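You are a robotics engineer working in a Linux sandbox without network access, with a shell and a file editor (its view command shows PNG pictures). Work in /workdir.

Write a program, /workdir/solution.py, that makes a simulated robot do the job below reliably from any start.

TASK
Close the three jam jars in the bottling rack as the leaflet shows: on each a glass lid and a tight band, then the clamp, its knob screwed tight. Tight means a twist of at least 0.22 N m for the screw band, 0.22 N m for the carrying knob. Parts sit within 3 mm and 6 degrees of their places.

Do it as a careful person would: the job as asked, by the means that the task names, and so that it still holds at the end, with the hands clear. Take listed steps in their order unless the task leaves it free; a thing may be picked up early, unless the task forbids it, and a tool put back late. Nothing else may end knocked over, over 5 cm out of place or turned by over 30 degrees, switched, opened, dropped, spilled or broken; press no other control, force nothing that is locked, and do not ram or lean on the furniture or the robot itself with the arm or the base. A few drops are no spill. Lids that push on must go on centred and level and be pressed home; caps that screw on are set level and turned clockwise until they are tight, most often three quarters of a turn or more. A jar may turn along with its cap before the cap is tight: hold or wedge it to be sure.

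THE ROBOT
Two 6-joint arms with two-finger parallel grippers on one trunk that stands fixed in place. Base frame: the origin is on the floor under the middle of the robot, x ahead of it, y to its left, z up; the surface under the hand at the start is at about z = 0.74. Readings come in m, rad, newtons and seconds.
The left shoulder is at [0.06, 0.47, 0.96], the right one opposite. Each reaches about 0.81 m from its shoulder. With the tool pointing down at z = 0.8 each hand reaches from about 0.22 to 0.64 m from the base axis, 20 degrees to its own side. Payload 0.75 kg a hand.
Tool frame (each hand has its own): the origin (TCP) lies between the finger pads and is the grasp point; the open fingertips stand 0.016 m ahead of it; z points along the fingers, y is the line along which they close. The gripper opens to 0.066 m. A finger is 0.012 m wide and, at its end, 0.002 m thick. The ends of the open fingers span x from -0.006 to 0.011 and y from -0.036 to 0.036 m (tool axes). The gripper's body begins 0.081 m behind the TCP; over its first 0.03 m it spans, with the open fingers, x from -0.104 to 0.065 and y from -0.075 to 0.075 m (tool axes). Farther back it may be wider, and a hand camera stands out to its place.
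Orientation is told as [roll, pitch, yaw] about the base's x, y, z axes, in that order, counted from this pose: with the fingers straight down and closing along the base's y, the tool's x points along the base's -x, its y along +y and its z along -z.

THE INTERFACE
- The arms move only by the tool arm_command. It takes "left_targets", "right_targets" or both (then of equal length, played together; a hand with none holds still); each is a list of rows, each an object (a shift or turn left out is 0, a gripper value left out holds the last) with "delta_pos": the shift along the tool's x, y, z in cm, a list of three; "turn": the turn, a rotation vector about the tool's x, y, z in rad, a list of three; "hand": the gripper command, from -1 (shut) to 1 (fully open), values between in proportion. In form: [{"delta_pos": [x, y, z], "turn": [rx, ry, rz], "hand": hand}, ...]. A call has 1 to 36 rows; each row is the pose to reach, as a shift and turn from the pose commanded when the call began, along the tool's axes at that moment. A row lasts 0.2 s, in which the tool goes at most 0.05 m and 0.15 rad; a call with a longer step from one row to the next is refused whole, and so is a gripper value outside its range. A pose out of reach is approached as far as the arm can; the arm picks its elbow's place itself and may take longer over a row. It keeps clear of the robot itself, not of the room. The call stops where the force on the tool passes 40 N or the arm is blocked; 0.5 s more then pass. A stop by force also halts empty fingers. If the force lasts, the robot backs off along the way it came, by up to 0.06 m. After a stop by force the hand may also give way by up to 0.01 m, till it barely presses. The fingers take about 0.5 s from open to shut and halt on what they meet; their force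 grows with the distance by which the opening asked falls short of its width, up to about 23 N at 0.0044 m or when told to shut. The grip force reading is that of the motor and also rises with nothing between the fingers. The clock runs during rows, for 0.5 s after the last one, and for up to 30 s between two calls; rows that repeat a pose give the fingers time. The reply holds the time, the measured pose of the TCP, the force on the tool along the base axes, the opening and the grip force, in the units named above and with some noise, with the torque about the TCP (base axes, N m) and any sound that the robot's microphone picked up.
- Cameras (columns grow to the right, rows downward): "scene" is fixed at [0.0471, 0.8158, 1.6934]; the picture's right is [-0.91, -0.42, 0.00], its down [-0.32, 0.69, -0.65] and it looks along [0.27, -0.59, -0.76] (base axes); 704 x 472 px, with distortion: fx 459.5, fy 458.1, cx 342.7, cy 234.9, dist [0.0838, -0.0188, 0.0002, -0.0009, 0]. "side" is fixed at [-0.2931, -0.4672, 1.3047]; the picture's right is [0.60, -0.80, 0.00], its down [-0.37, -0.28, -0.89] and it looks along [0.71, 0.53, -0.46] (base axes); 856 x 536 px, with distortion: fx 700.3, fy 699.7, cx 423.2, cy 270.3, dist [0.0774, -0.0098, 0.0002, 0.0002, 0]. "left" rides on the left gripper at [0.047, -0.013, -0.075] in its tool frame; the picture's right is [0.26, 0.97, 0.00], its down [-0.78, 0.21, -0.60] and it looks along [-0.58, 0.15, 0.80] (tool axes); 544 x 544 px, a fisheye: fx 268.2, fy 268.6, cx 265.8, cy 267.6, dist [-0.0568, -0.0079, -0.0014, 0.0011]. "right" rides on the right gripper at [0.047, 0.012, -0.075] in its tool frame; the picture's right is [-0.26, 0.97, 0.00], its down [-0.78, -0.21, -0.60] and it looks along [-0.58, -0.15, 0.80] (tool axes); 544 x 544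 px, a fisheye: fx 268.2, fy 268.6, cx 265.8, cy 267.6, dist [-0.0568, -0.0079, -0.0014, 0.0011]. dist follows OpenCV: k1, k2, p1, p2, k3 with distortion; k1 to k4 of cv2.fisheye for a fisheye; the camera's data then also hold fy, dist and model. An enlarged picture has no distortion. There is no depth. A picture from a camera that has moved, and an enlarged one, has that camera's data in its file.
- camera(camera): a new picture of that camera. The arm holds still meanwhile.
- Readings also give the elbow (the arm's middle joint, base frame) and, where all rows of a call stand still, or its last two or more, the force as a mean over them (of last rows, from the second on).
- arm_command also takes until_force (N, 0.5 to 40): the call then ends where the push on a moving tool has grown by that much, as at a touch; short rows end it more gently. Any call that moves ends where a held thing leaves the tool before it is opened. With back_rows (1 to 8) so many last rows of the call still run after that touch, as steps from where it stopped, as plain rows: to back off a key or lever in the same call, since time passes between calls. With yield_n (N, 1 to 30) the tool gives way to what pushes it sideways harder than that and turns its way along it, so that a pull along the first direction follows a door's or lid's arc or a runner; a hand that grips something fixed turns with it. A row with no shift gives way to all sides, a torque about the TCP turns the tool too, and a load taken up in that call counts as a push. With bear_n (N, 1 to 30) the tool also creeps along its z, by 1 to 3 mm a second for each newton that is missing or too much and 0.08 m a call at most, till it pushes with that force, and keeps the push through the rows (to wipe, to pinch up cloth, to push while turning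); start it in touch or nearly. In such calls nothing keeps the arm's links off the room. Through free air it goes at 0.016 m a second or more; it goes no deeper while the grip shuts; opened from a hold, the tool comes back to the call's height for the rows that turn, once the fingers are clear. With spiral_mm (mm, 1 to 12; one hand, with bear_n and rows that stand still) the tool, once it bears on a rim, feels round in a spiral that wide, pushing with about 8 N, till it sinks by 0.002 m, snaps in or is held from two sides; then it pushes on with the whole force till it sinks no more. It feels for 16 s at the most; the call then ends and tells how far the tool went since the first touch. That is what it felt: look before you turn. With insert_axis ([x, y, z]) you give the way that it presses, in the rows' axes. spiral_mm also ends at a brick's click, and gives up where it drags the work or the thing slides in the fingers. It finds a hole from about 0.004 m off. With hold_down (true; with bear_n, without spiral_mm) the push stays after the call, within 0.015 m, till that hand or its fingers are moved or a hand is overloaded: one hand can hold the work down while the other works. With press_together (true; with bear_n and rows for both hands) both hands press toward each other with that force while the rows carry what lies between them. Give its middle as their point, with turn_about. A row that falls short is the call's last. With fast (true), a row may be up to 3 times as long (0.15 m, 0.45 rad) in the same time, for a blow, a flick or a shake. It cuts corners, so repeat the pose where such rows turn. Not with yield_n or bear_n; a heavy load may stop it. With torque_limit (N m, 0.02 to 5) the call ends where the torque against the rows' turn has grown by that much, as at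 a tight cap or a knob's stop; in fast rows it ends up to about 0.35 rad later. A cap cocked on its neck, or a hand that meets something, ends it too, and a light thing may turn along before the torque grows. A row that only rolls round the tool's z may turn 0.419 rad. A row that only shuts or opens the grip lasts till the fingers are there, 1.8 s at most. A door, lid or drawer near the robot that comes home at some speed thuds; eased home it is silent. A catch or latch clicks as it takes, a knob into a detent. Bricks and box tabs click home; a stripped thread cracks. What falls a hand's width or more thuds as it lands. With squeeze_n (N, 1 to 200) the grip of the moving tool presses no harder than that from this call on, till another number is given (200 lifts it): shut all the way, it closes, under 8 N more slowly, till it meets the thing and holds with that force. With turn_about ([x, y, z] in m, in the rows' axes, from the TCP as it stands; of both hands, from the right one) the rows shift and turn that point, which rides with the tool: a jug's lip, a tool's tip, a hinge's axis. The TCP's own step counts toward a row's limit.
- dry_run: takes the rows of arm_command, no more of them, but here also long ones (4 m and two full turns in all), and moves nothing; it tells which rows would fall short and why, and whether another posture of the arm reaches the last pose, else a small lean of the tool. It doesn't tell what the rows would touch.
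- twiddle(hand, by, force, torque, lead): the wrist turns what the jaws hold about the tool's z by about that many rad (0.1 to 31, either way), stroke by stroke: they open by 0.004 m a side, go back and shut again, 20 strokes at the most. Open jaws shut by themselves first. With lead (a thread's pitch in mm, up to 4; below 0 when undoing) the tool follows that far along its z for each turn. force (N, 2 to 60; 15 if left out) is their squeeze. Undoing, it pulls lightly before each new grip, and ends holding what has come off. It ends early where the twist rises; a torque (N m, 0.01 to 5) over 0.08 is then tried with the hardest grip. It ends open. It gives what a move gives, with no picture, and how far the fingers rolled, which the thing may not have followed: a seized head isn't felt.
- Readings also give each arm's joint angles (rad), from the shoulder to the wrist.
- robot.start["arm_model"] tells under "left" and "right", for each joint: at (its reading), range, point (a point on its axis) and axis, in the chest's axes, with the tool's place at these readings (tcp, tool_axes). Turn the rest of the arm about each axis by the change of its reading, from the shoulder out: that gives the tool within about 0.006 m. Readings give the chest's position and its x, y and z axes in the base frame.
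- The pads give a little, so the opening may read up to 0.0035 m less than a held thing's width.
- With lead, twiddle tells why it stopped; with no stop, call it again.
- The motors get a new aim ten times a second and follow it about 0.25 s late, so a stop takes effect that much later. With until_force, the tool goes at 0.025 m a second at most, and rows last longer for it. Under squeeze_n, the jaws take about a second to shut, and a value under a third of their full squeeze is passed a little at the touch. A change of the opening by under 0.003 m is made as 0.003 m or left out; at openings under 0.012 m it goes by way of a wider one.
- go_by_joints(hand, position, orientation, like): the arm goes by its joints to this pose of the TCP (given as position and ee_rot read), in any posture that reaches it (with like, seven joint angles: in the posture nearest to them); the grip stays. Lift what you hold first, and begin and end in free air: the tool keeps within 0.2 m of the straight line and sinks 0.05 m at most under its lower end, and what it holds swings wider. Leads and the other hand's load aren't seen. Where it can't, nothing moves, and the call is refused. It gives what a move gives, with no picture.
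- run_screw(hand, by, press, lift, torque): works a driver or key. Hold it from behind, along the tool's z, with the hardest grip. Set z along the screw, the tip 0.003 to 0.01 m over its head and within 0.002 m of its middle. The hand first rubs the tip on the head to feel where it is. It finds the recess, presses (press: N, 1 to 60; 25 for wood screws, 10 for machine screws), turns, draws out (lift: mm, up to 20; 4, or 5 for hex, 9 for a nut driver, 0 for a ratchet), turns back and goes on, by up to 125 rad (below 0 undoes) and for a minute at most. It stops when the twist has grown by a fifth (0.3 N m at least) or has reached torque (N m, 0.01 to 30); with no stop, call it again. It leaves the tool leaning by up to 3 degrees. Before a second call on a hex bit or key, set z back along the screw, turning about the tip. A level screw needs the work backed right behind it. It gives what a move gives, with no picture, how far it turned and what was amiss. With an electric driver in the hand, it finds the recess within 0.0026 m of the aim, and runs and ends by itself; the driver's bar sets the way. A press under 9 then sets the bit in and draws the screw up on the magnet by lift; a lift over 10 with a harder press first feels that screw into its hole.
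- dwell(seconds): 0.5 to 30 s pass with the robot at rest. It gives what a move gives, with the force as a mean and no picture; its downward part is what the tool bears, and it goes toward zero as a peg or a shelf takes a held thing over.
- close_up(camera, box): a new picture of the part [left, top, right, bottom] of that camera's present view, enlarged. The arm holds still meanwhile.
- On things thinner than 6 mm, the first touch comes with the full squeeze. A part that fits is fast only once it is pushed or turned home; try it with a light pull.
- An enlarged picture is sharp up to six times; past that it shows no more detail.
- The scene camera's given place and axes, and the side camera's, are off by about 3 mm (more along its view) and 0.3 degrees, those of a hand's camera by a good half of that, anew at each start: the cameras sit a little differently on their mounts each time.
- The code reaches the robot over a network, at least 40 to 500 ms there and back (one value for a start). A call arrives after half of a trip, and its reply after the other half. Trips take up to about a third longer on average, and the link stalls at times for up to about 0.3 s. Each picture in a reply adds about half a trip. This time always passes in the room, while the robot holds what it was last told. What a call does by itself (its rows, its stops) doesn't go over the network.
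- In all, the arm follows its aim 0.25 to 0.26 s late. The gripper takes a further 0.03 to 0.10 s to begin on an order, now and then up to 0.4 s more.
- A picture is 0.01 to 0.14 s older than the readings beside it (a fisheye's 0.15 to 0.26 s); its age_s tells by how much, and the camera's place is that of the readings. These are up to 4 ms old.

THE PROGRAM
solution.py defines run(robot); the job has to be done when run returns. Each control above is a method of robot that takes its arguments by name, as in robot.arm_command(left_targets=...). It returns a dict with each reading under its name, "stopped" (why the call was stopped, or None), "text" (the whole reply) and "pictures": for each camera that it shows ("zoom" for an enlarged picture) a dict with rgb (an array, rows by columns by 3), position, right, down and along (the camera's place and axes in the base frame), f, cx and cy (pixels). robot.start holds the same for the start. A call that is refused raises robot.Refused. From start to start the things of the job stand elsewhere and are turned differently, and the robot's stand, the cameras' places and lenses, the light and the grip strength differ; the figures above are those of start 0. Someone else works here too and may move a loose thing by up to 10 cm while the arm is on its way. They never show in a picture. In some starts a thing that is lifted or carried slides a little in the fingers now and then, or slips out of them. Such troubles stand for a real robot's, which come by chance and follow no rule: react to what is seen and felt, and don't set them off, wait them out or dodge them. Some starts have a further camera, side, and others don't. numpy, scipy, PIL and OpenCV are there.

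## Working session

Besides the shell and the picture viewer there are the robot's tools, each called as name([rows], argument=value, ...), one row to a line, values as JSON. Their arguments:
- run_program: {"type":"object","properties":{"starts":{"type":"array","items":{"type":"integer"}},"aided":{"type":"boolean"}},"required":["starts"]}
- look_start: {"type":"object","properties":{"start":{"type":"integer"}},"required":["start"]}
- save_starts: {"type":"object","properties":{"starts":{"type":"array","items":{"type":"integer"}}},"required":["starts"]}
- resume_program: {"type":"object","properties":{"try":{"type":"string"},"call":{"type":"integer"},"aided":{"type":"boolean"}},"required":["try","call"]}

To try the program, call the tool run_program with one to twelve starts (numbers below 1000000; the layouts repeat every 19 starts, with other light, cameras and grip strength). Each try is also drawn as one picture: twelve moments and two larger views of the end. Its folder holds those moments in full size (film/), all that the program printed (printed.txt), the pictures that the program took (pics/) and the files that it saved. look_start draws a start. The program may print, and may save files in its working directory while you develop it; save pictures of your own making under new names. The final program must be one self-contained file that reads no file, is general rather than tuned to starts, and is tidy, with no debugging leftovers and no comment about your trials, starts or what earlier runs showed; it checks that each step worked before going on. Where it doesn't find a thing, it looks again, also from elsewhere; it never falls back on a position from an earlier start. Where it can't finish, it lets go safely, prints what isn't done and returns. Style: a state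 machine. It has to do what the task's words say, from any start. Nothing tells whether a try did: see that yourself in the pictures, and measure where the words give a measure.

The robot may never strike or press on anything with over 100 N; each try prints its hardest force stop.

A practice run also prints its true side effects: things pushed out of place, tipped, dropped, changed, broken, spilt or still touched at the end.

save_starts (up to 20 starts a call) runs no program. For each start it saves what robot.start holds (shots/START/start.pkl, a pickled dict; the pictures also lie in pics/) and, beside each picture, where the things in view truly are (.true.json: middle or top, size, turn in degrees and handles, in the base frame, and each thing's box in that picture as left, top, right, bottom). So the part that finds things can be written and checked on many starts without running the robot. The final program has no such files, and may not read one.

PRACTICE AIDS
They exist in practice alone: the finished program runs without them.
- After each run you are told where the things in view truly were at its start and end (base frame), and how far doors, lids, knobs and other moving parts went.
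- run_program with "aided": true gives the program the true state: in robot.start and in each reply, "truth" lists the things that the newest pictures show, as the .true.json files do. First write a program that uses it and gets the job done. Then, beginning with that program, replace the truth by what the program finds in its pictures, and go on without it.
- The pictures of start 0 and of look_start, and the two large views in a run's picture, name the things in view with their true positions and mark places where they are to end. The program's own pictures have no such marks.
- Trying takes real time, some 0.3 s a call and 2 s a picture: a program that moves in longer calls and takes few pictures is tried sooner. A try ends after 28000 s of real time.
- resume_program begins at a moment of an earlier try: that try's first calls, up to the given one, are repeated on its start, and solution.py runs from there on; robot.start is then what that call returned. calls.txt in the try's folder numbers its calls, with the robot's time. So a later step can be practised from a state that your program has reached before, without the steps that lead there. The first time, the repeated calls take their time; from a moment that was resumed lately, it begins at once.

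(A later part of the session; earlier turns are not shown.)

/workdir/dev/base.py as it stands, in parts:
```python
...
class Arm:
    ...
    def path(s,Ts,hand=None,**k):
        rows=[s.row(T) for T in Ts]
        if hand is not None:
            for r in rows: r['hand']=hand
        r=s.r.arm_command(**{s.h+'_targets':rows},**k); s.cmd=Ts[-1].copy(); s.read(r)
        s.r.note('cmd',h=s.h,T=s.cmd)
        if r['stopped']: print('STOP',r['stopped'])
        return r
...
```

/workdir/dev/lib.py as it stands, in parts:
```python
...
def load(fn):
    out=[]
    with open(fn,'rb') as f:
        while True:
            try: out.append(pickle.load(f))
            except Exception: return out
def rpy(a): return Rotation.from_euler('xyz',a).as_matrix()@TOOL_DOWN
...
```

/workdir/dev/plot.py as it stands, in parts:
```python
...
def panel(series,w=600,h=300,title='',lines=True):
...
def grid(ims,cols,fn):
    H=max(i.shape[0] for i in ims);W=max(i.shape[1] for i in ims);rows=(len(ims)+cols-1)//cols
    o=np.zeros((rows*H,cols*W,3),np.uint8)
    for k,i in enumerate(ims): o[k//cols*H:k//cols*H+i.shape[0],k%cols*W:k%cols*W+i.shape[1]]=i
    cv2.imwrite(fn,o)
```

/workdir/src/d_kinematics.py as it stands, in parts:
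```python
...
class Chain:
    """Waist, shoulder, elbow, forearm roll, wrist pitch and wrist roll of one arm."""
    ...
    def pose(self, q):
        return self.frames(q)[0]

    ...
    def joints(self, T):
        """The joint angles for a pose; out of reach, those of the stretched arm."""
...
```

```bash
cd /workdir && cat dev/lib.py dev/base.py dev/bundle.py dev/plot.py; cat solution.py
```

```text
import glob,pickle,time,sys
for _f in sorted(glob.glob('/workdir/src/*.py')): exec(compile(open(_f).read(),_f,'exec'))
from plot import panel,grid
np.set_printoptions(precision=3,suppress=True,linewidth=170)
def load(fn):
    out=[]
    with open(fn,'rb') as f:
        while True:
            try: out.append(pickle.load(f))
            except Exception: return out
def rpy(a): return Rotation.from_euler('xyz',a).as_matrix()@TOOL_DOWN
NAMES={'plum jam jar':(JAR,30),'glass lid':(LID,0),'screw band':(BAND,0),'three-armed clamp':(CLAMP,90),'carrying knob':(KNOB,0),'bottling rack':(RACK,90),'preserving board':(BOARD,0)}
def true_things(tr):
    out=[]
    for t in tr:
        if t['name'] in NAMES:
            s,y=NAMES[t['name']];T=pose(rot_z((t['yaw']+y)*DEG),np.array(t['centre'])-[0,0,s.height/2])
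            if s is CLAMP: T=T@pose(p=[-0.0155,0,0])
            th=Thing(s,T);th.tilt=t['tilt'];out.append(th)
    return out
def draw(view,things,others=(),S=2,crop=None,size=None):
    tr=Trace(view,things,others,3)
    im=np.clip(view.rgb[...,::-1],0,255).astype(np.uint8);o=np.zeros(2)
    if crop is not None:
        c,h=crop;o=np.array(c)-h;S=size/(2*h);dim=(size,size)
    else: dim=(int(im.shape[1]*S),int(im.shape[0]*S))
    im=cv2.warpAffine(im,np.array([[S,0,-o[0]*S],[0,S,-o[1]*S]],float),dim,flags=cv2.INTER_CUBIC)
    if len(tr.points):
        for u,s in zip(tr.pixels,tr.support()):
            cv2.circle(im,tuple(np.round((u-o)*S*16).astype(int)),16,(0,255,0) if s>0.3 else (255,0,255),-1,cv2.LINE_AA,4)
    return im
import numpy as np, pickle, time
from scipy.spatial.transform import Rotation
np.set_printoptions(precision=4,suppress=True,linewidth=170)
DOWN = np.diag([-1.0, 1.0, -1.0])
def rot(v): return Rotation.from_rotvec(v).as_matrix()
def rotvec(R): return Rotation.from_matrix(R).as_rotvec()
def pose(R=None,p=(0,0,0)):
    T=np.eye(4); T[:3,3]=p
    if R is not None: T[:3,:3]=R
    return T
def inv(T): return pose(T[:3,:3].T,-T[:3,:3].T@T[:3,3])
def rpy(a): return Rotation.from_euler('xyz',a).as_matrix()@DOWN
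def torpy(R): return Rotation.from_matrix(R@DOWN).as_euler('xyz')
IDX=[0,1,3,4,5,6]
class Kin:
    def __init__(s,start,h):
        m=start['arm_model'][h]
        s.at=np.array(m['at'])[IDX]; s.ax=np.array(m['axis'])[IDX]; s.ax/=np.linalg.norm(s.ax,axis=1)[:,None]
        s.pt=np.array(m['point'])[IDX]+[0,0,0.96]; s.rng=np.array(m['range'])[IDX]
        u,_,v=np.linalg.svd(np.array(m['tool_axes']).T)
        s.T0=pose(u@v,np.array(m['tcp'])+[0,0,0.96])
    def fk(s,q,jac=False):
        T=np.eye(4);A=[];P=[]
        for a,p,d in zip(s.ax,s.pt,np.array(q)-s.at):
            A.append(T[:3,:3]@a);P.append(T[:3,:3]@p+T[:3,3])
            R=rot(a*d);T=T@pose(R,p-R@p)
        T=T@s.T0
        if jac:
            A=np.array(A);P=np.array(P)
            return T,np.r_[np.cross(A,T[:3,3]-P).T,A.T],A,P
        return T
    def ik(s,T,q):
        q=np.array(q,float)
        for i in range(60):
            X,J,_,_=s.fk(q,True)
            e=np.r_[T[:3,3]-X[:3,3],rotvec(T[:3,:3]@X[:3,:3].T)]
            if np.abs(e).max()<1e-6: break
            d=np.linalg.solve(J.T@J+1e-6*np.eye(6),J.T@e); q+=d*min(1,0.3/np.abs(d).max())
        return q
class Rec:
    def __init__(s,robot):
        s.r=robot; s.start=robot.start; s.Refused=robot.Refused; s.f=open('log.pkl','wb'); pickle.dump(('start',{},robot.start),s.f)
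    def note(s,name,**k):
        pickle.dump((name,k,None),s.f); s.f.flush()
    def __getattr__(s,n):
        def call(**k):
            r=getattr(s.r,n)(**k); pickle.dump((n,k,r),s.f); s.f.flush(); return r
        return call
def load(fn):
    out=[]
    with open(fn,'rb') as f:
        while True:
            try: out.append(pickle.load(f))
            except Exception: return out
class Arm:
    def __init__(s,robot,h):
        s.r=robot;s.h=h;s.k=Kin(robot.start,h);s.read(robot.start);s.cmd=s.T.copy()
    def read(s,r):
        h=s.h;s.last=r
        s.T=pose(rpy(r[h+'_ee_rot']),r[h+'_position']);s.q=np.array(r[h+'_joint angles'])[IDX]
        s.F=np.array(r[h+'_contact_force']);s.M=np.array(r[h+'_moment']);s.w=r[h+'_gripper_width']
    def row(s,T):
        D=inv(s.cmd)@T
        return {'delta_pos':(D[:3,3]*100).tolist(),'turn':rotvec(D[:3,:3]).tolist()}
    def path(s,Ts,hand=None,**k):
        rows=[s.row(T) for T in Ts]
        if hand is not None:
            for r in rows: r['hand']=hand
        r=s.r.arm_command(**{s.h+'_targets':rows},**k); s.cmd=Ts[-1].copy(); s.read(r)
        s.r.note('cmd',h=s.h,T=s.cmd)
        if r['stopped']: print('STOP',r['stopped'])
        return r
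    def line(s,A,B,step=0.035,astep=0.12):
        v=rotvec(A[:3,:3].T@B[:3,:3]);d=B[:3,3]-A[:3,3]
        n=int(max(1,np.ceil(np.linalg.norm(d)/step),np.ceil(np.linalg.norm(v)/astep)))
        return [pose(A[:3,:3]@rot(v*i/n),A[:3,3]+d*i/n) for i in range(1,n+1)]
    def go(s,T,hold=0,step=0.035,astep=0.12,**k):
        Ts=s.line(s.cmd,T,step,astep)+[T]*hold
        for i in range(0,len(Ts),36): r=s.path(Ts[i:i+36],**k)
        return r
import sys,json,copy; sys.path.insert(0,'dev')
from lib import *
import lib
st=pickle.load(open('shots/8/start.pkl','rb'))
D=pickle.load(open('tmp/cal2.pkl','rb'))
th=true_things(load('runs/004_start8/log.pkl')[0][2]['truth'])
lib.SHADE[1]=0.5
marks=[t for t in th if t.shape in (RACK,BOARD)];oth=[t for t in th if t not in marks]
def feats(K,d):
    q=K.joints(d['T']);J=K.jacobian(q);T,ax,pt=K.frames(q)
    coms=[(pt[1]+pt[2])/2,(pt[2]+pt[3])/2,pt[3]+T[:3,2]*0.09-T[:3,0]*0.015];ms=[0.8,0.75,0.7]
    tau=np.array([sum(m*np.cross(c-pt[j],[0,0,-9.8])@ax[j] for m,c in list(zip(ms,coms))[max(0,min(j-1,2)):]) for j in range(6)])
    e=K.joints(d['cmd'])-q
    B=np.eye(6);B[:3,3:]=np.cross(np.eye(3),T[:3,3]-K.shoulder).T
    return dict(joint=J*0.03,mount=np.kron(np.eye(2),T[:3,:3])*np.r_[[0.002]*3,[0.004]*3],base=B*np.r_[[0.004]*3,[0.01]*3],grav=J*tau*[0,.01,.02,.05,.05,.2],back=J*np.tanh((e+[0,.008,0,.005,0,0])/0.003)*0.005,gain=J*(q-[-.8 if d['h']=='left' else .8,.4,1.1,0,1.4,0])*0.02)
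ims=[]
for h in ('left','right'):
  for extra in ([],['base'],['grav'],['back'],['gain'],['base','grav','back','gain']):
    K=Chain(st,h);E=[d for d in D if d['h']==h];n=len(E);names=['joint','mount']+extra;m0=6*len(names)
    x=np.zeros(m0+6*n)
    for i,d in enumerate(E):
        X=d['X']=inv(d['T'])@d['read'];v=d['v']=View(d['pic']);v.riders=[(inv(X)@a,s) for a,s in hand_solids(0.066)]
        F=feats(K,d);A=np.zeros((6,len(x)));A[:,:m0]=np.hstack([F[k] for k in names]);A[:,m0+6*i:m0+6+6*i]=np.diag([.0005]*3+[.002]*3);d['A']=A
    w=np.array([1e3]*3+[300]*3)
    A=np.vstack([d['A'][:,:12]*w[:,None] for d in E]);x[:12]=np.linalg.solve(A.T@A+np.eye(12),A.T@np.concatenate([gap(d['T'],d['true']@inv(d['X']))*w for d in E]))
    for width in (2,1.5,1.2,1,0.8):
        H=np.eye(len(x));g=-x.copy();Q=[]
        for d in E:
            v=d['v'];v.T=nudged(d['T'],d['A']@x)@d['X']
            tr=Trace(v,marks,oth,5);m,w=tr.match(np.zeros(len(tr.points)),width);Q.append(tr.support().mean())
            J=-tr.lever(d['T'][:3,3],np.eye(6)*0.01)*100@d['A']
            H+=J.T*w@J/1.5;g+=J.T@(w*m)/1.5
        x+=np.linalg.solve(H,g)
    print(h,extra,np.mean(Q).round(3),'chi',(x@x).round(1),'res',x[m0:].reshape(-1,6).std(0)*([.5]*3+[.002/DEG]*3),x[m0-6:m0].round(1))
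    if len(extra)>1: print(x[:m0].reshape(-1,6).round(1))
    if h=='left' and len(extra)>1: ims=[draw(E[i]['v'],th,S=1.6)[:620] for i in (4,22)]
grid(ims,2,'tmp/a.png')
import numpy as np, cv2
COL=[(200,0,0),(0,0,220),(0,150,0),(0,140,220),(160,0,160),(100,100,100)]
def panel(series,w=600,h=300,title='',lines=True):
    im=np.full((h,w,3),255,np.uint8)
    xs=np.concatenate([np.asarray(s[0],float) for s in series]);ys=np.concatenate([np.asarray(s[1],float) for s in series])
    x0,x1,y0,y1=np.nanmin(xs),np.nanmax(xs)+1e-9,np.nanmin(ys),np.nanmax(ys)+1e-9
    f=lambda x,y:(int(50+(x-x0)/(x1-x0)*(w-60)),int(h-20-(y-y0)/(y1-y0)*(h-40)))
    def ticks(a,b):
        st=10**np.floor(np.log10((b-a)/3));st*=5 if (b-a)/st>20 else 2 if (b-a)/st>8 else 1
        return np.arange(np.ceil(a/st),np.floor(b/st)+1)*st
    for y in ticks(y0,y1):
        cv2.line(im,f(x0,y),f(x1,y),(225,225,225));cv2.putText(im,'%.4g'%y,(0,f(x0,y)[1]+4),0,0.38,(0,0,0))
    for x in ticks(x0,x1):
        cv2.line(im,f(x,y0),f(x,y1),(225,225,225));cv2.putText(im,'%.4g'%x,(f(x,y0)[0]-10,h-5),0,0.38,(0,0,0))
    for k,s in enumerate(series):
        p=[f(x,y) for x,y in zip(s[0],s[1]) if np.isfinite(x+y)]
        for a in p: cv2.circle(im,a,2,COL[k%6],-1)
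        if lines: cv2.polylines(im,[np.array(p)],False,COL[k%6])
    cv2.putText(im,title,(60,14),0,0.5,(0,0,0))
    return im
def grid(ims,cols,fn):
    H=max(i.shape[0] for i in ims);W=max(i.shape[1] for i in ims);rows=(len(ims)+cols-1)//cols
    o=np.zeros((rows*H,cols*W,3),np.uint8)
    for k,i in enumerate(ims): o[k//cols*H:k//cols*H+i.shape[0],k%cols*W:k%cols*W+i.shape[1]]=i
    cv2.imwrite(fn,o)
import sys; sys.path.insert(0,'/workdir/dev')
from base import *
def run(robot):
    robot=Rec(robot)
    L=Arm(robot,'left');R=Arm(robot,'right')
    R.go(pose(rpy([0,0,0]),[0.32,-0.4,1.1]))
    T0=pose(rpy([0,-0.4,-0.7]),[0.50,0.08,0.98])
    r=robot.go_by_joints(hand='left',position=T0[:3,3].tolist(),orientation=torpy(T0[:3,:3]).tolist()); L.read(r); L.cmd=T0.copy()
    print(r['text'])
    q0=L.k.ik(T0,L.q); print(q0)
    rng=np.random.default_rng(1)
    q=q0.copy();sg=np.ones(6);size=np.ones(6)*0.004
    for i in range(170):
        for j in range(6):
            if rng.random()<0.13 or (q[j]-q0[j])*sg[j]>0.06:
                sg[j]*=-1;size[j]=rng.choice([0.0007,0.0015,0.003,0.006,0.012])
        q=q+sg*size
        robot.note('q',q=q)
        L.path([L.k.fk(q)])
    robot.note('end')
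    # push the rack
    Ro=rpy([0,0,0])
    L.go(pose(Ro,[0.43,0.22,0.93]),hand=-1)
    L.go(pose(Ro,[0.464,0.22,0.79]),step=0.015)
    print(L.T[:3,3],L.F)
    robot.camera(camera='scene')
    for i in range(14):
        T=L.cmd.copy();T[1,3]-=0.006;r=L.go(T)
        print(L.cmd[:3,3],L.T[:3,3],L.F,[ (t['centre'],t['yaw']) for t in r['truth'] if 'rack' in t['name']])
        if r['stopped']: break
    robot.camera(camera='scene')
```

View /workdir/start0/pics/000_scene.png

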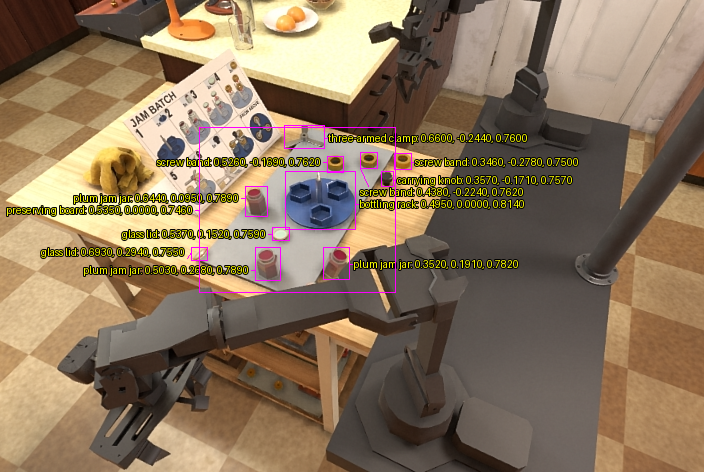

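```bash
cd /workdir && ls shots shots/0 shots/0/pics runs/005_start17 runs/005_start17/pics | head -120; python3 - <<'E'
import json,glob
for s in range(19):
    f=glob.glob(f'/workdir/shots/{s}/pics/*.true.json')
    seen={}
    for g in f:
        d=json.load(open(g))
        d=d if isinstance(d,list) else d.get('things',d)
        for t in d:
            seen[(t['name'],tuple(round(x,3) for x in t['centre']))]=t
    print('L',s,' '.join(f"{k[0].split()[-1]}({k[1][0]:.2f},{k[1][1]:.2f},{k[1][2]:.3f}|{t.get('tilt',0):.0f})" for k,t in sorted(seen.items())))
E
```

```text
runs/005_start17:
calls.txt
film
film.png
log.pkl
pics
printed.txt
solution.py
z_scene_0_jar.png
z_scene_10_knob.png
z_scene_1_lid.png
z_scene_2_jar.png
z_scene_3_lid.png
z_scene_4_jar.png
z_scene_5_lid.png
z_scene_6_clamp.png
z_scene_7_band.png
z_scene_8_band.png
z_scene_9_band.png
z_side_0_jar.png
z_side_10_knob.png
z_side_1_lid.png
z_side_2_jar.png
z_side_3_lid.png
z_side_4_jar.png
z_side_5_lid.png
z_side_6_clamp.png
z_side_7_band.png
z_side_8_band.png
z_side_9_band.png

runs/005_start17/pics:
000_left.json
000_left.png
000_right.json
000_right.png
000_scene.json
000_scene.png
000_side.json
000_side.png
003_zoom.json
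003_zoom.png
004_zoom.json
004_zoom.png
006_zoom.json
006_zoom.png
007_zoom.json
007_zoom.png
008_zoom.json
008_zoom.png
009_zoom.json
009_zoom.png
010_zoom.json
010_zoom.png
011_zoom.json
011_zoom.png
012_zoom.json
012_zoom.png
013_zoom.json
013_zoom.png
014_zoom.json
014_zoom.png
015_zoom.json
015_zoom.png
016_zoom.json
016_zoom.png
017_zoom.json
017_zoom.png
018_zoom.json
018_zoom.png
019_zoom.json
019_zoom.png
021_zoom.json
021_zoom.png
022_zoom.json
022_zoom.png
023_zoom.json
023_zoom.png
024_zoom.json
024_zoom.png
025_zoom.json
025_zoom.png
026_zoom.json
026_zoom.png
028_side.json
028_side.png
029_right.json
029_right.png
032_side.json
032_side.png
033_right.json
033_right.png
035_side.json
035_side.png
036_right.json
036_right.png
039_side.json
039_side.png
040_right.json
040_right.png
042_side.json
042_side.png
043_right.json
043_right.png
045_side.json
045_side.png
046_right.json
046_right.png

shots:
0
1
10
1005
11
12
13
14
15
16
L 0 rack(0.49,0.00,0.814|0) knob(0.36,-0.17,0.757|0) lid(0.38,0.28,0.755|39) lid(0.54,0.15,0.759|0) lid(0.69,0.29,0.755|38) jar(0.35,0.19,0.782|16) jar(0.50,0.27,0.789|0) jar(0.64,0.10,0.789|0) board(0.54,0.00,0.746|0) band(0.35,-0.28,0.750|0) band(0.44,-0.22,0.762|0) band(0.53,-0.17,0.762|0) clamp(0.66,-0.24,0.760|0)
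L 1 rack(0.49,0.00,0.814|0) knob(0.37,-0.26,0.757|0) lid(0.35,0.30,0.747|0) lid(0.36,0.15,0.747|0) lid(0.64,0.33,0.750|11) jar(0.46,0.26,0.789|0) jar(0.55,0.25,0.789|0) jar(0.62,0.17,0.789|0) board(0.54,0.00,0.746|0) band(0.33,-0.17,0.750|0) band(0.45,-0.15,0.762|0) band(0.46,-0.32,0.759|23) clamp(0.62,-0.20,0.760|0)
L 2 rack(0.49,0.10,0.814|0) knob(0.61,-0.21,0.769|0) lid(0.34,0.37,0.747|0) lid(0.38,0.28,0.754|32) lid(0.46,0.24,0.759|0) jar(0.44,0.40,0.789|0) jar(0.60,0.28,0.789|0) jar(0.71,0.20,0.783|18) board(0.54,0.10,0.746|0) band(0.33,-0.05,0.750|0) band(0.33,-0.15,0.750|0) band(0.48,-0.12,0.762|0) clamp(0.62,-0.10,0.760|0)
L 3 rack(0.49,0.10,0.814|0) knob(0.48,-0.04,0.769|0) lid(0.34,0.37,0.747|0) lid(0.43,0.41,0.759|0) lid(0.62,0.29,0.759|0) jar(0.63,0.41,0.789|0) jar(0.68,0.22,0.789|0) jar(0.71,0.37,0.782|19) board(0.54,0.10,0.746|0) band(0.35,-0.08,0.750|0) band(0.38,-0.20,0.757|18) band(0.52,-0.17,0.762|0) clamp(0.62,-0.10,0.760|0)
L 4 rack(0.49,0.00,0.814|0) knob(0.35,0.11,0.757|0) lid(0.35,0.18,0.747|0) lid(0.36,0.25,0.747|0) lid(0.42,0.15,0.759|0) jar(0.51,0.18,0.789|0) jar(0.52,0.27,0.789|0) jar(0.65,0.17,0.789|0) board(0.54,0.00,0.746|0) band(0.34,-0.13,0.750|0) band(0.35,-0.25,0.750|0) band(0.45,-0.28,0.762|0) clamp(0.59,-0.28,0.760|0)
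L 5 rack(0.49,0.10,0.814|0) knob(0.39,-0.23,0.757|0) chimney(0.46,-0.11,0.552|0) lid(0.37,0.41,0.750|11) lid(0.46,0.42,0.754|31) lid(0.69,0.38,0.755|41) stick(0.46,-0.18,0.567|0) jar(0.35,0.30,0.781|13) jar(0.59,0.39,0.789|0) jar(0.72,0.22,0.781|53) half(0.39,-0.17,0.579|0) board(0.54,0.10,0.746|0) band(0.34,-0.06,0.750|0) band(0.46,-0.13,0.762|0) band(0.46,-0.22,0.759|23) clamp(0.59,-0.11,0.760|0)
L 6 rack(0.49,0.05,0.814|0) knob(0.40,0.21,0.769|0) lid(0.34,0.34,0.747|0) lid(0.44,0.37,0.754|37) lid(0.52,0.27,0.759|0) jar(0.59,0.23,0.789|0) jar(0.60,0.34,0.789|0) jar(0.74,0.21,0.765|90) board(0.54,0.05,0.746|0) band(0.33,-0.18,0.750|0) band(0.33,-0.10,0.750|0) band(0.50,-0.22,0.762|0) clamp(0.62,-0.15,0.760|0)
L 7 rack(0.49,0.10,0.814|0) knob(0.36,-0.02,0.757|0) lid(0.49,0.37,0.759|0) lid(0.57,0.38,0.759|0) lid(0.65,0.27,0.759|0) jar(0.31,0.28,0.765|90) jar(0.46,0.27,0.789|0) jar(0.65,0.19,0.789|0) board(0.54,0.10,0.746|0) band(0.37,-0.12,0.758|19) band(0.44,-0.22,0.759|22) band(0.52,-0.22,0.759|21) clamp(0.62,-0.10,0.760|0)
L 8 rack(0.49,0.00,0.814|0) knob(0.48,-0.16,0.769|0) lid(0.35,0.31,0.747|0) lid(0.45,0.25,0.759|0) lid(0.45,0.14,0.759|0) jar(0.34,0.14,0.777|0) jar(0.63,0.30,0.789|0) jar(0.67,0.14,0.789|0) board(0.54,0.00,0.746|0) band(0.33,-0.11,0.750|0) band(0.41,-0.22,0.762|0) band(0.43,-0.31,0.762|0) clamp(0.65,-0.21,0.760|0)
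L 9 rack(0.49,0.10,0.814|0) knob(0.34,-0.13,0.757|0) wall(0.48,0.34,0.564|0) lid(0.40,0.34,0.759|0) lid(0.46,0.42,0.754|31) lid(0.58,0.36,0.759|0) jar(0.48,0.33,0.789|0) jar(0.66,0.36,0.789|0) jar(0.74,0.23,0.765|90) board(0.54,0.10,0.746|0) band(0.41,-0.19,0.762|0) band(0.43,-0.08,0.762|0) band(0.52,-0.17,0.762|0) clamp(0.62,-0.10,0.760|0)
L 10 rack(0.49,-0.05,0.814|0) knob(0.51,-0.29,0.769|0) lid(0.54,0.16,0.759|0) lid(0.63,0.20,0.759|0) lid(0.65,0.09,0.759|0) jar(0.33,0.15,0.777|0) jar(0.54,0.25,0.789|0) jar(0.55,0.09,0.789|0) board(0.54,-0.05,0.746|0) band(0.33,-0.25,0.750|0) band(0.35,-0.33,0.750|0) band(0.43,-0.25,0.762|0) clamp(0.62,-0.25,0.760|0)
L 11 rack(0.49,0.05,0.814|0) knob(0.41,-0.17,0.769|0) lid(0.37,0.30,0.750|11) lid(0.40,-0.10,0.759|0) lid(0.44,0.32,0.759|0) jar(0.52,0.21,0.789|0) jar(0.64,0.35,0.789|0) jar(0.65,0.21,0.789|0) board(0.54,0.05,0.746|0) band(0.33,-0.21,0.750|0) band(0.44,-0.25,0.762|0) band(0.52,-0.16,0.762|0) clamp(0.64,-0.19,0.760|0)
L 12 rack(0.49,0.00,0.814|0) knob(0.51,-0.23,0.769|0) lid(0.37,0.28,0.750|11) lid(0.52,0.19,0.759|0) lid(0.61,0.20,0.759|0) jar(0.58,0.28,0.789|0) jar(0.64,-0.14,0.789|0) jar(0.68,0.30,0.789|0) board(0.54,0.00,0.746|0) band(0.36,-0.16,0.750|0) band(0.39,-0.32,0.757|16) band(0.47,-0.31,0.762|0) clamp(0.63,-0.26,0.760|0)
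L 13 rack(0.49,0.10,0.814|0) knob(0.43,-0.04,0.769|0) lid(0.46,0.42,0.753|30) lid(0.46,0.32,0.759|0) lid(0.59,0.27,0.759|0) jar(0.34,0.36,0.777|0) jar(0.40,0.24,0.789|0) jar(0.74,0.22,0.765|90) board(0.54,0.10,0.746|0) band(0.33,-0.08,0.750|0) band(0.37,-0.18,0.757|18) band(0.51,-0.15,0.762|0) clamp(0.64,-0.15,0.760|0)
L 14 rack(0.49,0.10,0.814|0) knob(0.50,-0.13,0.769|0) lid(0.36,0.40,0.747|0) lid(0.46,0.42,0.754|35) lid(0.52,0.32,0.759|0) jar(0.34,0.30,0.777|0) jar(0.65,0.36,0.789|0) jar(0.71,0.22,0.783|17) board(0.54,0.10,0.746|0) band(0.35,-0.19,0.750|0) band(0.36,-0.09,0.750|0) band(0.43,-0.15,0.762|0) clamp(0.65,-0.11,0.760|0)
L 15 rack(0.49,0.00,0.814|0) knob(0.39,-0.24,0.769|0) lid(0.35,0.18,0.747|0) lid(0.60,0.24,0.759|0) lid(0.66,0.09,0.759|0) jar(0.35,0.24,0.782|14) jar(0.52,0.17,0.789|0) jar(0.75,0.32,0.765|90) board(0.54,0.00,0.746|0) band(0.34,-0.14,0.750|0) band(0.37,-0.32,0.756|14) band(0.51,-0.24,0.762|0) clamp(0.65,-0.18,0.760|0)
L 16 rack(0.49,0.00,0.814|0) knob(0.35,-0.18,0.757|0) lid(0.35,0.12,0.747|0) lid(0.42,0.32,0.755|38) lid(0.61,0.32,0.754|31) stick(0.46,-0.28,0.567|0) jar(0.34,0.28,0.777|0) jar(0.44,0.23,0.789|0) jar(0.63,0.19,0.789|0) half(0.39,-0.27,0.579|0) board(0.54,0.00,0.746|0) band(0.35,-0.25,0.750|0) band(0.45,-0.26,0.762|0) band(0.47,-0.14,0.762|0) clamp(0.64,-0.27,0.760|0)
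L 17 rack(0.49,0.10,0.814|0) knob(0.47,-0.12,0.769|0) lid(0.44,0.30,0.759|0) lid(0.45,0.43,0.750|11) lid(0.53,0.27,0.759|0) jar(0.36,0.36,0.777|0) jar(0.62,0.35,0.789|0) jar(0.68,0.23,0.789|0) board(0.54,0.10,0.746|0) band(0.35,-0.10,0.750|0) band(0.36,-0.19,0.750|0) band(0.49,-0.20,0.762|0) clamp(0.62,-0.10,0.760|0)
L 18 rack(0.49,-0.05,0.814|0) knob(0.51,-0.31,0.769|0) lid(0.36,0.10,0.747|0) lid(0.54,0.16,0.759|0) lid(0.69,0.25,0.755|38) jar(0.35,0.24,0.777|0) jar(0.45,0.24,0.789|0) jar(0.66,0.15,0.789|0) board(0.54,-0.05,0.746|0) band(0.40,-0.37,0.757|18) band(0.43,-0.21,0.762|0) band(0.50,-0.24,0.762|0) clamp(0.62,-0.25,0.760|0)
```

```bash
cd /workdir && tail -22 runs/006_start17/printed.txt | cut -c1-220; cat > t.py <<'E'
import sys; sys.path.insert(0,'dev')
from lib import *
L=load('runs/006_start17/log.pkl'); K=Chain(L[0][2],'left')
Q=[];C=[];q=None
for n,k,r in L:
    if n=='end':break
    if n=='arm_command' and 'left_targets' in k: last=r
    if n=='cmd' and k['h']=='left':
        C.append(K.joints(k['T']));Q.append(K.joints(pose(rpy(last['left_ee_rot']),last['left_position'])))
Q=np.array(Q);C=np.array(C);t=np.arange(len(Q))
grid([panel([(t,(C[:,j]-C[0,j])*1e3),(t,(Q[:,j]-C[0,j])*1e3),(t,(Q-C)[:,j]*1e3)],w=900,h=330,title=str(j)) for j in range(6)],2,'tmp/a.png')
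print(last['text'])
E
python3 t.py
```

```text
right_ee_rot: [0.012, 0.005, -0.003]
right_contact_force: [12.0, 3.4, 4.8]
right_moment: [-0.04, -0.41, -0.04]
right_gripper_width: 0.066
right_grasp_force: 0.0
right_joint angles: [0.253, -0.278, 0.0, 1.74, 0.012, 1.682, 0.257]
right_elbow: [0.0359, -0.4761, 1.265]
chest position: [0.0, -0.0001, 0.96]
chest axes: [[1.0, 0.0, 0.0], [0.0, 1.0, 0.0], [0.0, 0.0, 1.0]]
[ 0.7291  0.5643  1.0652 -0.0127  1.113   0.0315]
[0.4573 0.2225 0.7847] [-14.4   7.9   3.3]
[0.464 0.214 0.79 ] [0.4601 0.2182 0.784 ] [-15.4  10.6   2.8] [([0.495, 0.1, 0.814], -90.0)]
[0.464 0.208 0.79 ] [0.4601 0.2121 0.7838] [-14.8  10.6   2.6] [([0.495, 0.1, 0.814], -90.0)]
[0.464 0.202 0.79 ] [0.4607 0.2061 0.784 ] [-15.4  11.2   1. ] [([0.495, 0.1, 0.814], -90.0)]
[0.464 0.196 0.79 ] [0.4606 0.1994 0.783 ] [-16.   11.5   1.6] [([0.495, 0.1, 0.814], -90.0)]
[0.464 0.19  0.79 ] [0.4607 0.1935 0.7838] [-15.7  11.3   2.3] [([0.495, 0.1, 0.814], -90.0)]
[0.464 0.184 0.79 ] [0.4607 0.1899 0.7832] [-17.7  14.4   2.9] [([0.495, 0.1, 0.814], -90.0)]
[0.464 0.178 0.79 ] [0.4609 0.1898 0.7832] [-22.7  22.6   8.1] [([0.495, 0.1, 0.814], -90.0)]
[0.464 0.172 0.79 ] [0.4628 0.1885 0.7833] [-25.3  26.6   9.6] [([0.496, 0.099, 0.814], -90.0)]
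[0.464 0.166 0.79 ] [0.4645 0.1854 0.7836] [-23.8  27.4   9.7] [([0.497, 0.095, 0.814], -91.0)]
STOP stopped in row 1 (left hand): the force on the tool passed its limit at 40 N (the readings are from after the stop); the commanded pose is now the measured one
[0.464 0.16  0.79 ] [0.4663 0.1833 0.7835] [ 1.7  1.3 -0.3] [([0.499, 0.092, 0.814], -91.0)]
clock: 133.7
left_position: [0.4958, 0.0823, 0.9488]
left_ee_rot: [0.075, -0.361, -0.789]
left_contact_force: [7.2, -7.2, 2.7]
left_moment: [0.19, 0.01, 0.01]
left_gripper_width: 0.066
left_grasp_force: 0.0
left_joint angles: [0.749, 0.585, 0.0, 1.127, -0.07, 1.066, -0.005]
left_elbow: [0.2179, 0.3241, 1.1771]
right_position: [0.3198, -0.4006, 1.1007]
right_ee_rot: [0.016, -0.002, -0.002]
right_contact_force: [0.9, -0.3, -0.2]
right_moment: [-0.01, 0.02, 0.0]
right_gripper_width: 0.066
right_grasp_force: 0.0
right_joint angles: [0.25, -0.295, 0.0, 1.745, 0.016, 1.686, 0.253]
right_elbow: [0.0308, -0.4771, 1.2639]
left joints allow a turn about the tool's z of: [2.967, -2.967]
chest position: [0.0, -0.0001, 0.96]
chest axes: [[1.0, 0.0, 0.0], [0.0, 1.0, 0.0], [0.0, 0.0, 1.0]]
```

View /workdir/tmp/a.png

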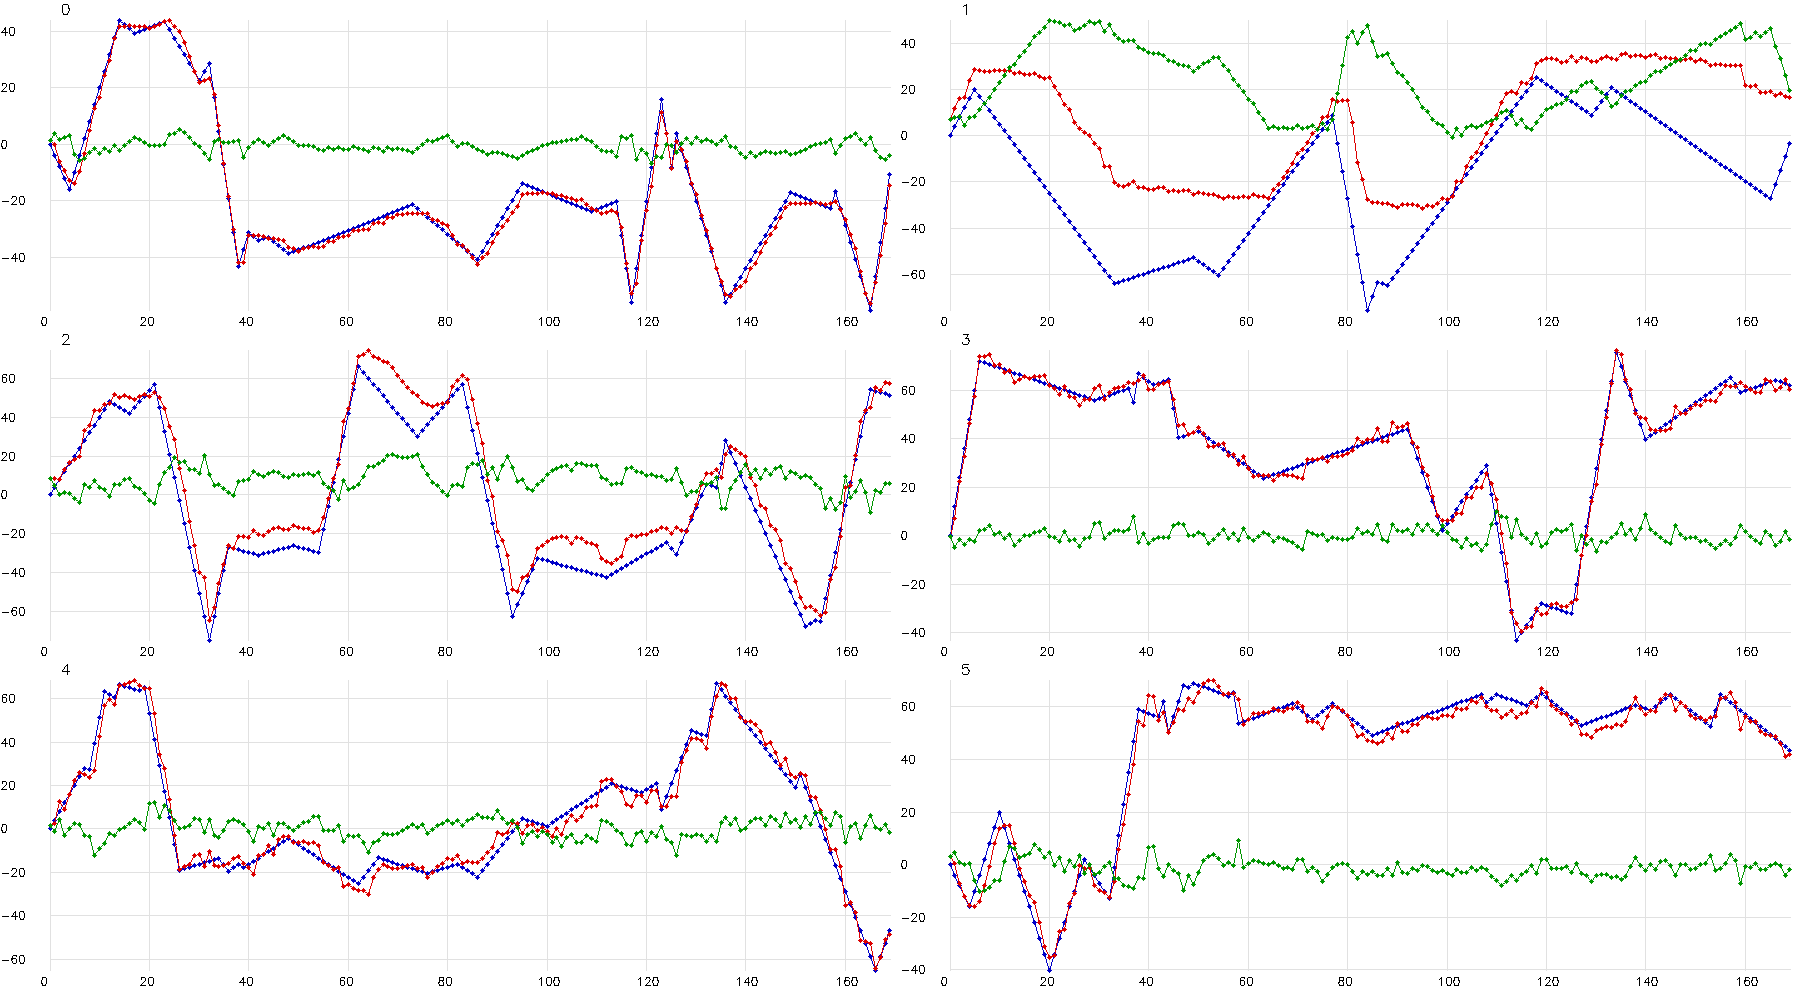

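```bash
cd /workdir && cat > t.py <<'E'
import sys; sys.path.insert(0,'dev')
from lib import *
L=load('runs/006_start17/log.pkl'); K=Chain(L[0][2],'left')
Q=[];C=[];R=[];P=[]
for n,k,r in L:
    if n=='end':break
    if n=='arm_command' and 'left_targets' in k: last=r
    if n=='cmd' and k['h']=='left':
        C.append(K.joints(k['T']));Q.append(np.delete(last['left_joint angles'],2))
        R.append(np.r_[last['right_position'],last['right_ee_rot'],last['right_joint angles'],last['right_contact_force'],last['right_moment'],last['right_elbow']])
        P.append(gap(K.pose(Q[-1]),pose(rpy(last['left_ee_rot']),last['left_position'])))
Q=np.array(Q);C=np.array(C);t=np.arange(len(Q));R=np.array(R)
print('still arm noise',np.diff(R[20:],axis=0).std(0)/1.414*1e3)
print(Q[0],C[0]); print(last['left_position'],last['left_joint angles'],last['left_ee_rot'], last.keys())
sg=np.sign([np.corrcoef(Q[:,j],C[:,j])[0,1] for j in range(6)]);print(sg);Q*=sg
grid([panel([(t,(C[:,j]-C[0,j])*1e3),(t,(Q[:,j]-C[0,j])*1e3),(t,(Q-C)[:,j]*1e3)],w=900,h=330,title=str(j)) for j in range(6)],2,'tmp/a.png')
print(L[0][2]['arm_model'])
E
python3 t.py
```

```text
still arm noise [  0.039   0.022   0.038   0.163   0.22    0.142   0.058   0.26    0.      0.      0.115   0.115   0.115 500.244 464.804 461.392  21.113  21.125  19.893   0.101   0.021
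   0.064]
[ 0.731  0.574  1.079 -0.009  1.117  0.033] [-0.733  0.568  1.07   0.009  1.116 -0.036]
[0.4958, 0.0823, 0.9488] [0.749, 0.585, 0.0, 1.127, -0.07, 1.066, -0.005] [0.075, -0.361, -0.789] dict_keys(['stopped', 'text', 'clock', 'left_position', 'left_ee_rot', 'left_contact_force', 'left_moment', 'left_gripper_width', 'left_grasp_force', 'left_joint angles', 'left_elbow', 'right_position', 'right_ee_rot', 'right_contact_force', 'right_moment', 'right_gripper_width', 'right_grasp_force', 'right_joint angles', 'right_elbow', "left joints allow a turn about the tool's z of", 'chest position', 'chest axes', 'truth', 'pictures'])
[-1.  1.  1. -1.  1. -1.]
{'left': {'at': [0.8697, 0.08639, 0.0, 1.38527, -0.00105, 1.68267, 0.86691], 'range': [[-3.05433, 3.05433], [-1.81514, 1.22173], [0.0, 0.0], [0.03491, 3.10669], [-3.05433, 3.05433], [-1.8326, 2.19911], [-3.05433, 3.05433]], 'point': [[0.06, 0.47, -0.048], [0.06, 0.47, 0.0], [0.06, 0.47, 0.0], [0.115, 0.4049, 0.2938], [0.2433, 0.2528, 0.3136], [0.3075, 0.1768, 0.3235], [0.3067, 0.1779, 0.2187]], 'axis': [[0.0, 0.0, -1.0], [0.7641, 0.6451, 0.0], [0.0, 0.0, 0.0], [0.7641, 0.6451, 0.0], [-0.6419, 0.7604, -0.099], [0.7641, 0.6451, 0.001], [0.0075, -0.0104, 0.9999]], 'slides': [False, False, False, False, False, False, False], 'tcp': [0.3061, 0.1789, 0.1237], 'tool_axes': [[-1.0, 0.0018, 0.0067], [0.0019, 0.9999, 0.0104], [-0.0067, 0.0104, -0.9999]]}, 'right': {'at': [0.9444, 0.4749, 0.0, 1.06535, -0.00035, 1.61443, 0.94213], 'range': [[-3.05433, 3.05433], [-1.81514, 1.22173], [0.0, 0.0], [0.03491, 3.10669], [-3.05433, 3.05433], [-1.8326, 2.19911], [-3.05433, 3.05433]], 'point': [[0.06, -0.47, -0.0481], [0.06, -0.47, 0.0], [0.06, -0.47, 0.0], [0.1715, -0.316, 0.2396], [0.2886, -0.154, 0.2457], [0.3472, -0.073, 0.2488], [0.3465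, -0.0742, 0.144]], 'axis': [[0.0, 0.0, 1.0], [-0.8102, 0.5862, 0.0], [0.0, 0.0, 0.0], [-0.8102, 0.5862, 0.0], [0.5859, 0.8098, 0.0306], [-0.8101, 0.5862, -0.0003], [-0.0073, -0.0107, -0.9999]], 'slides': [False, False, False, False, False, False, False], 'tcp': [0.3458, -0.0752, 0.049], 'tool_axes': [[-1.0, -0.0015, 0.0066], [-0.0016, 0.9999, -0.0107], [-0.0065, -0.0107, -0.9999]]}}
```

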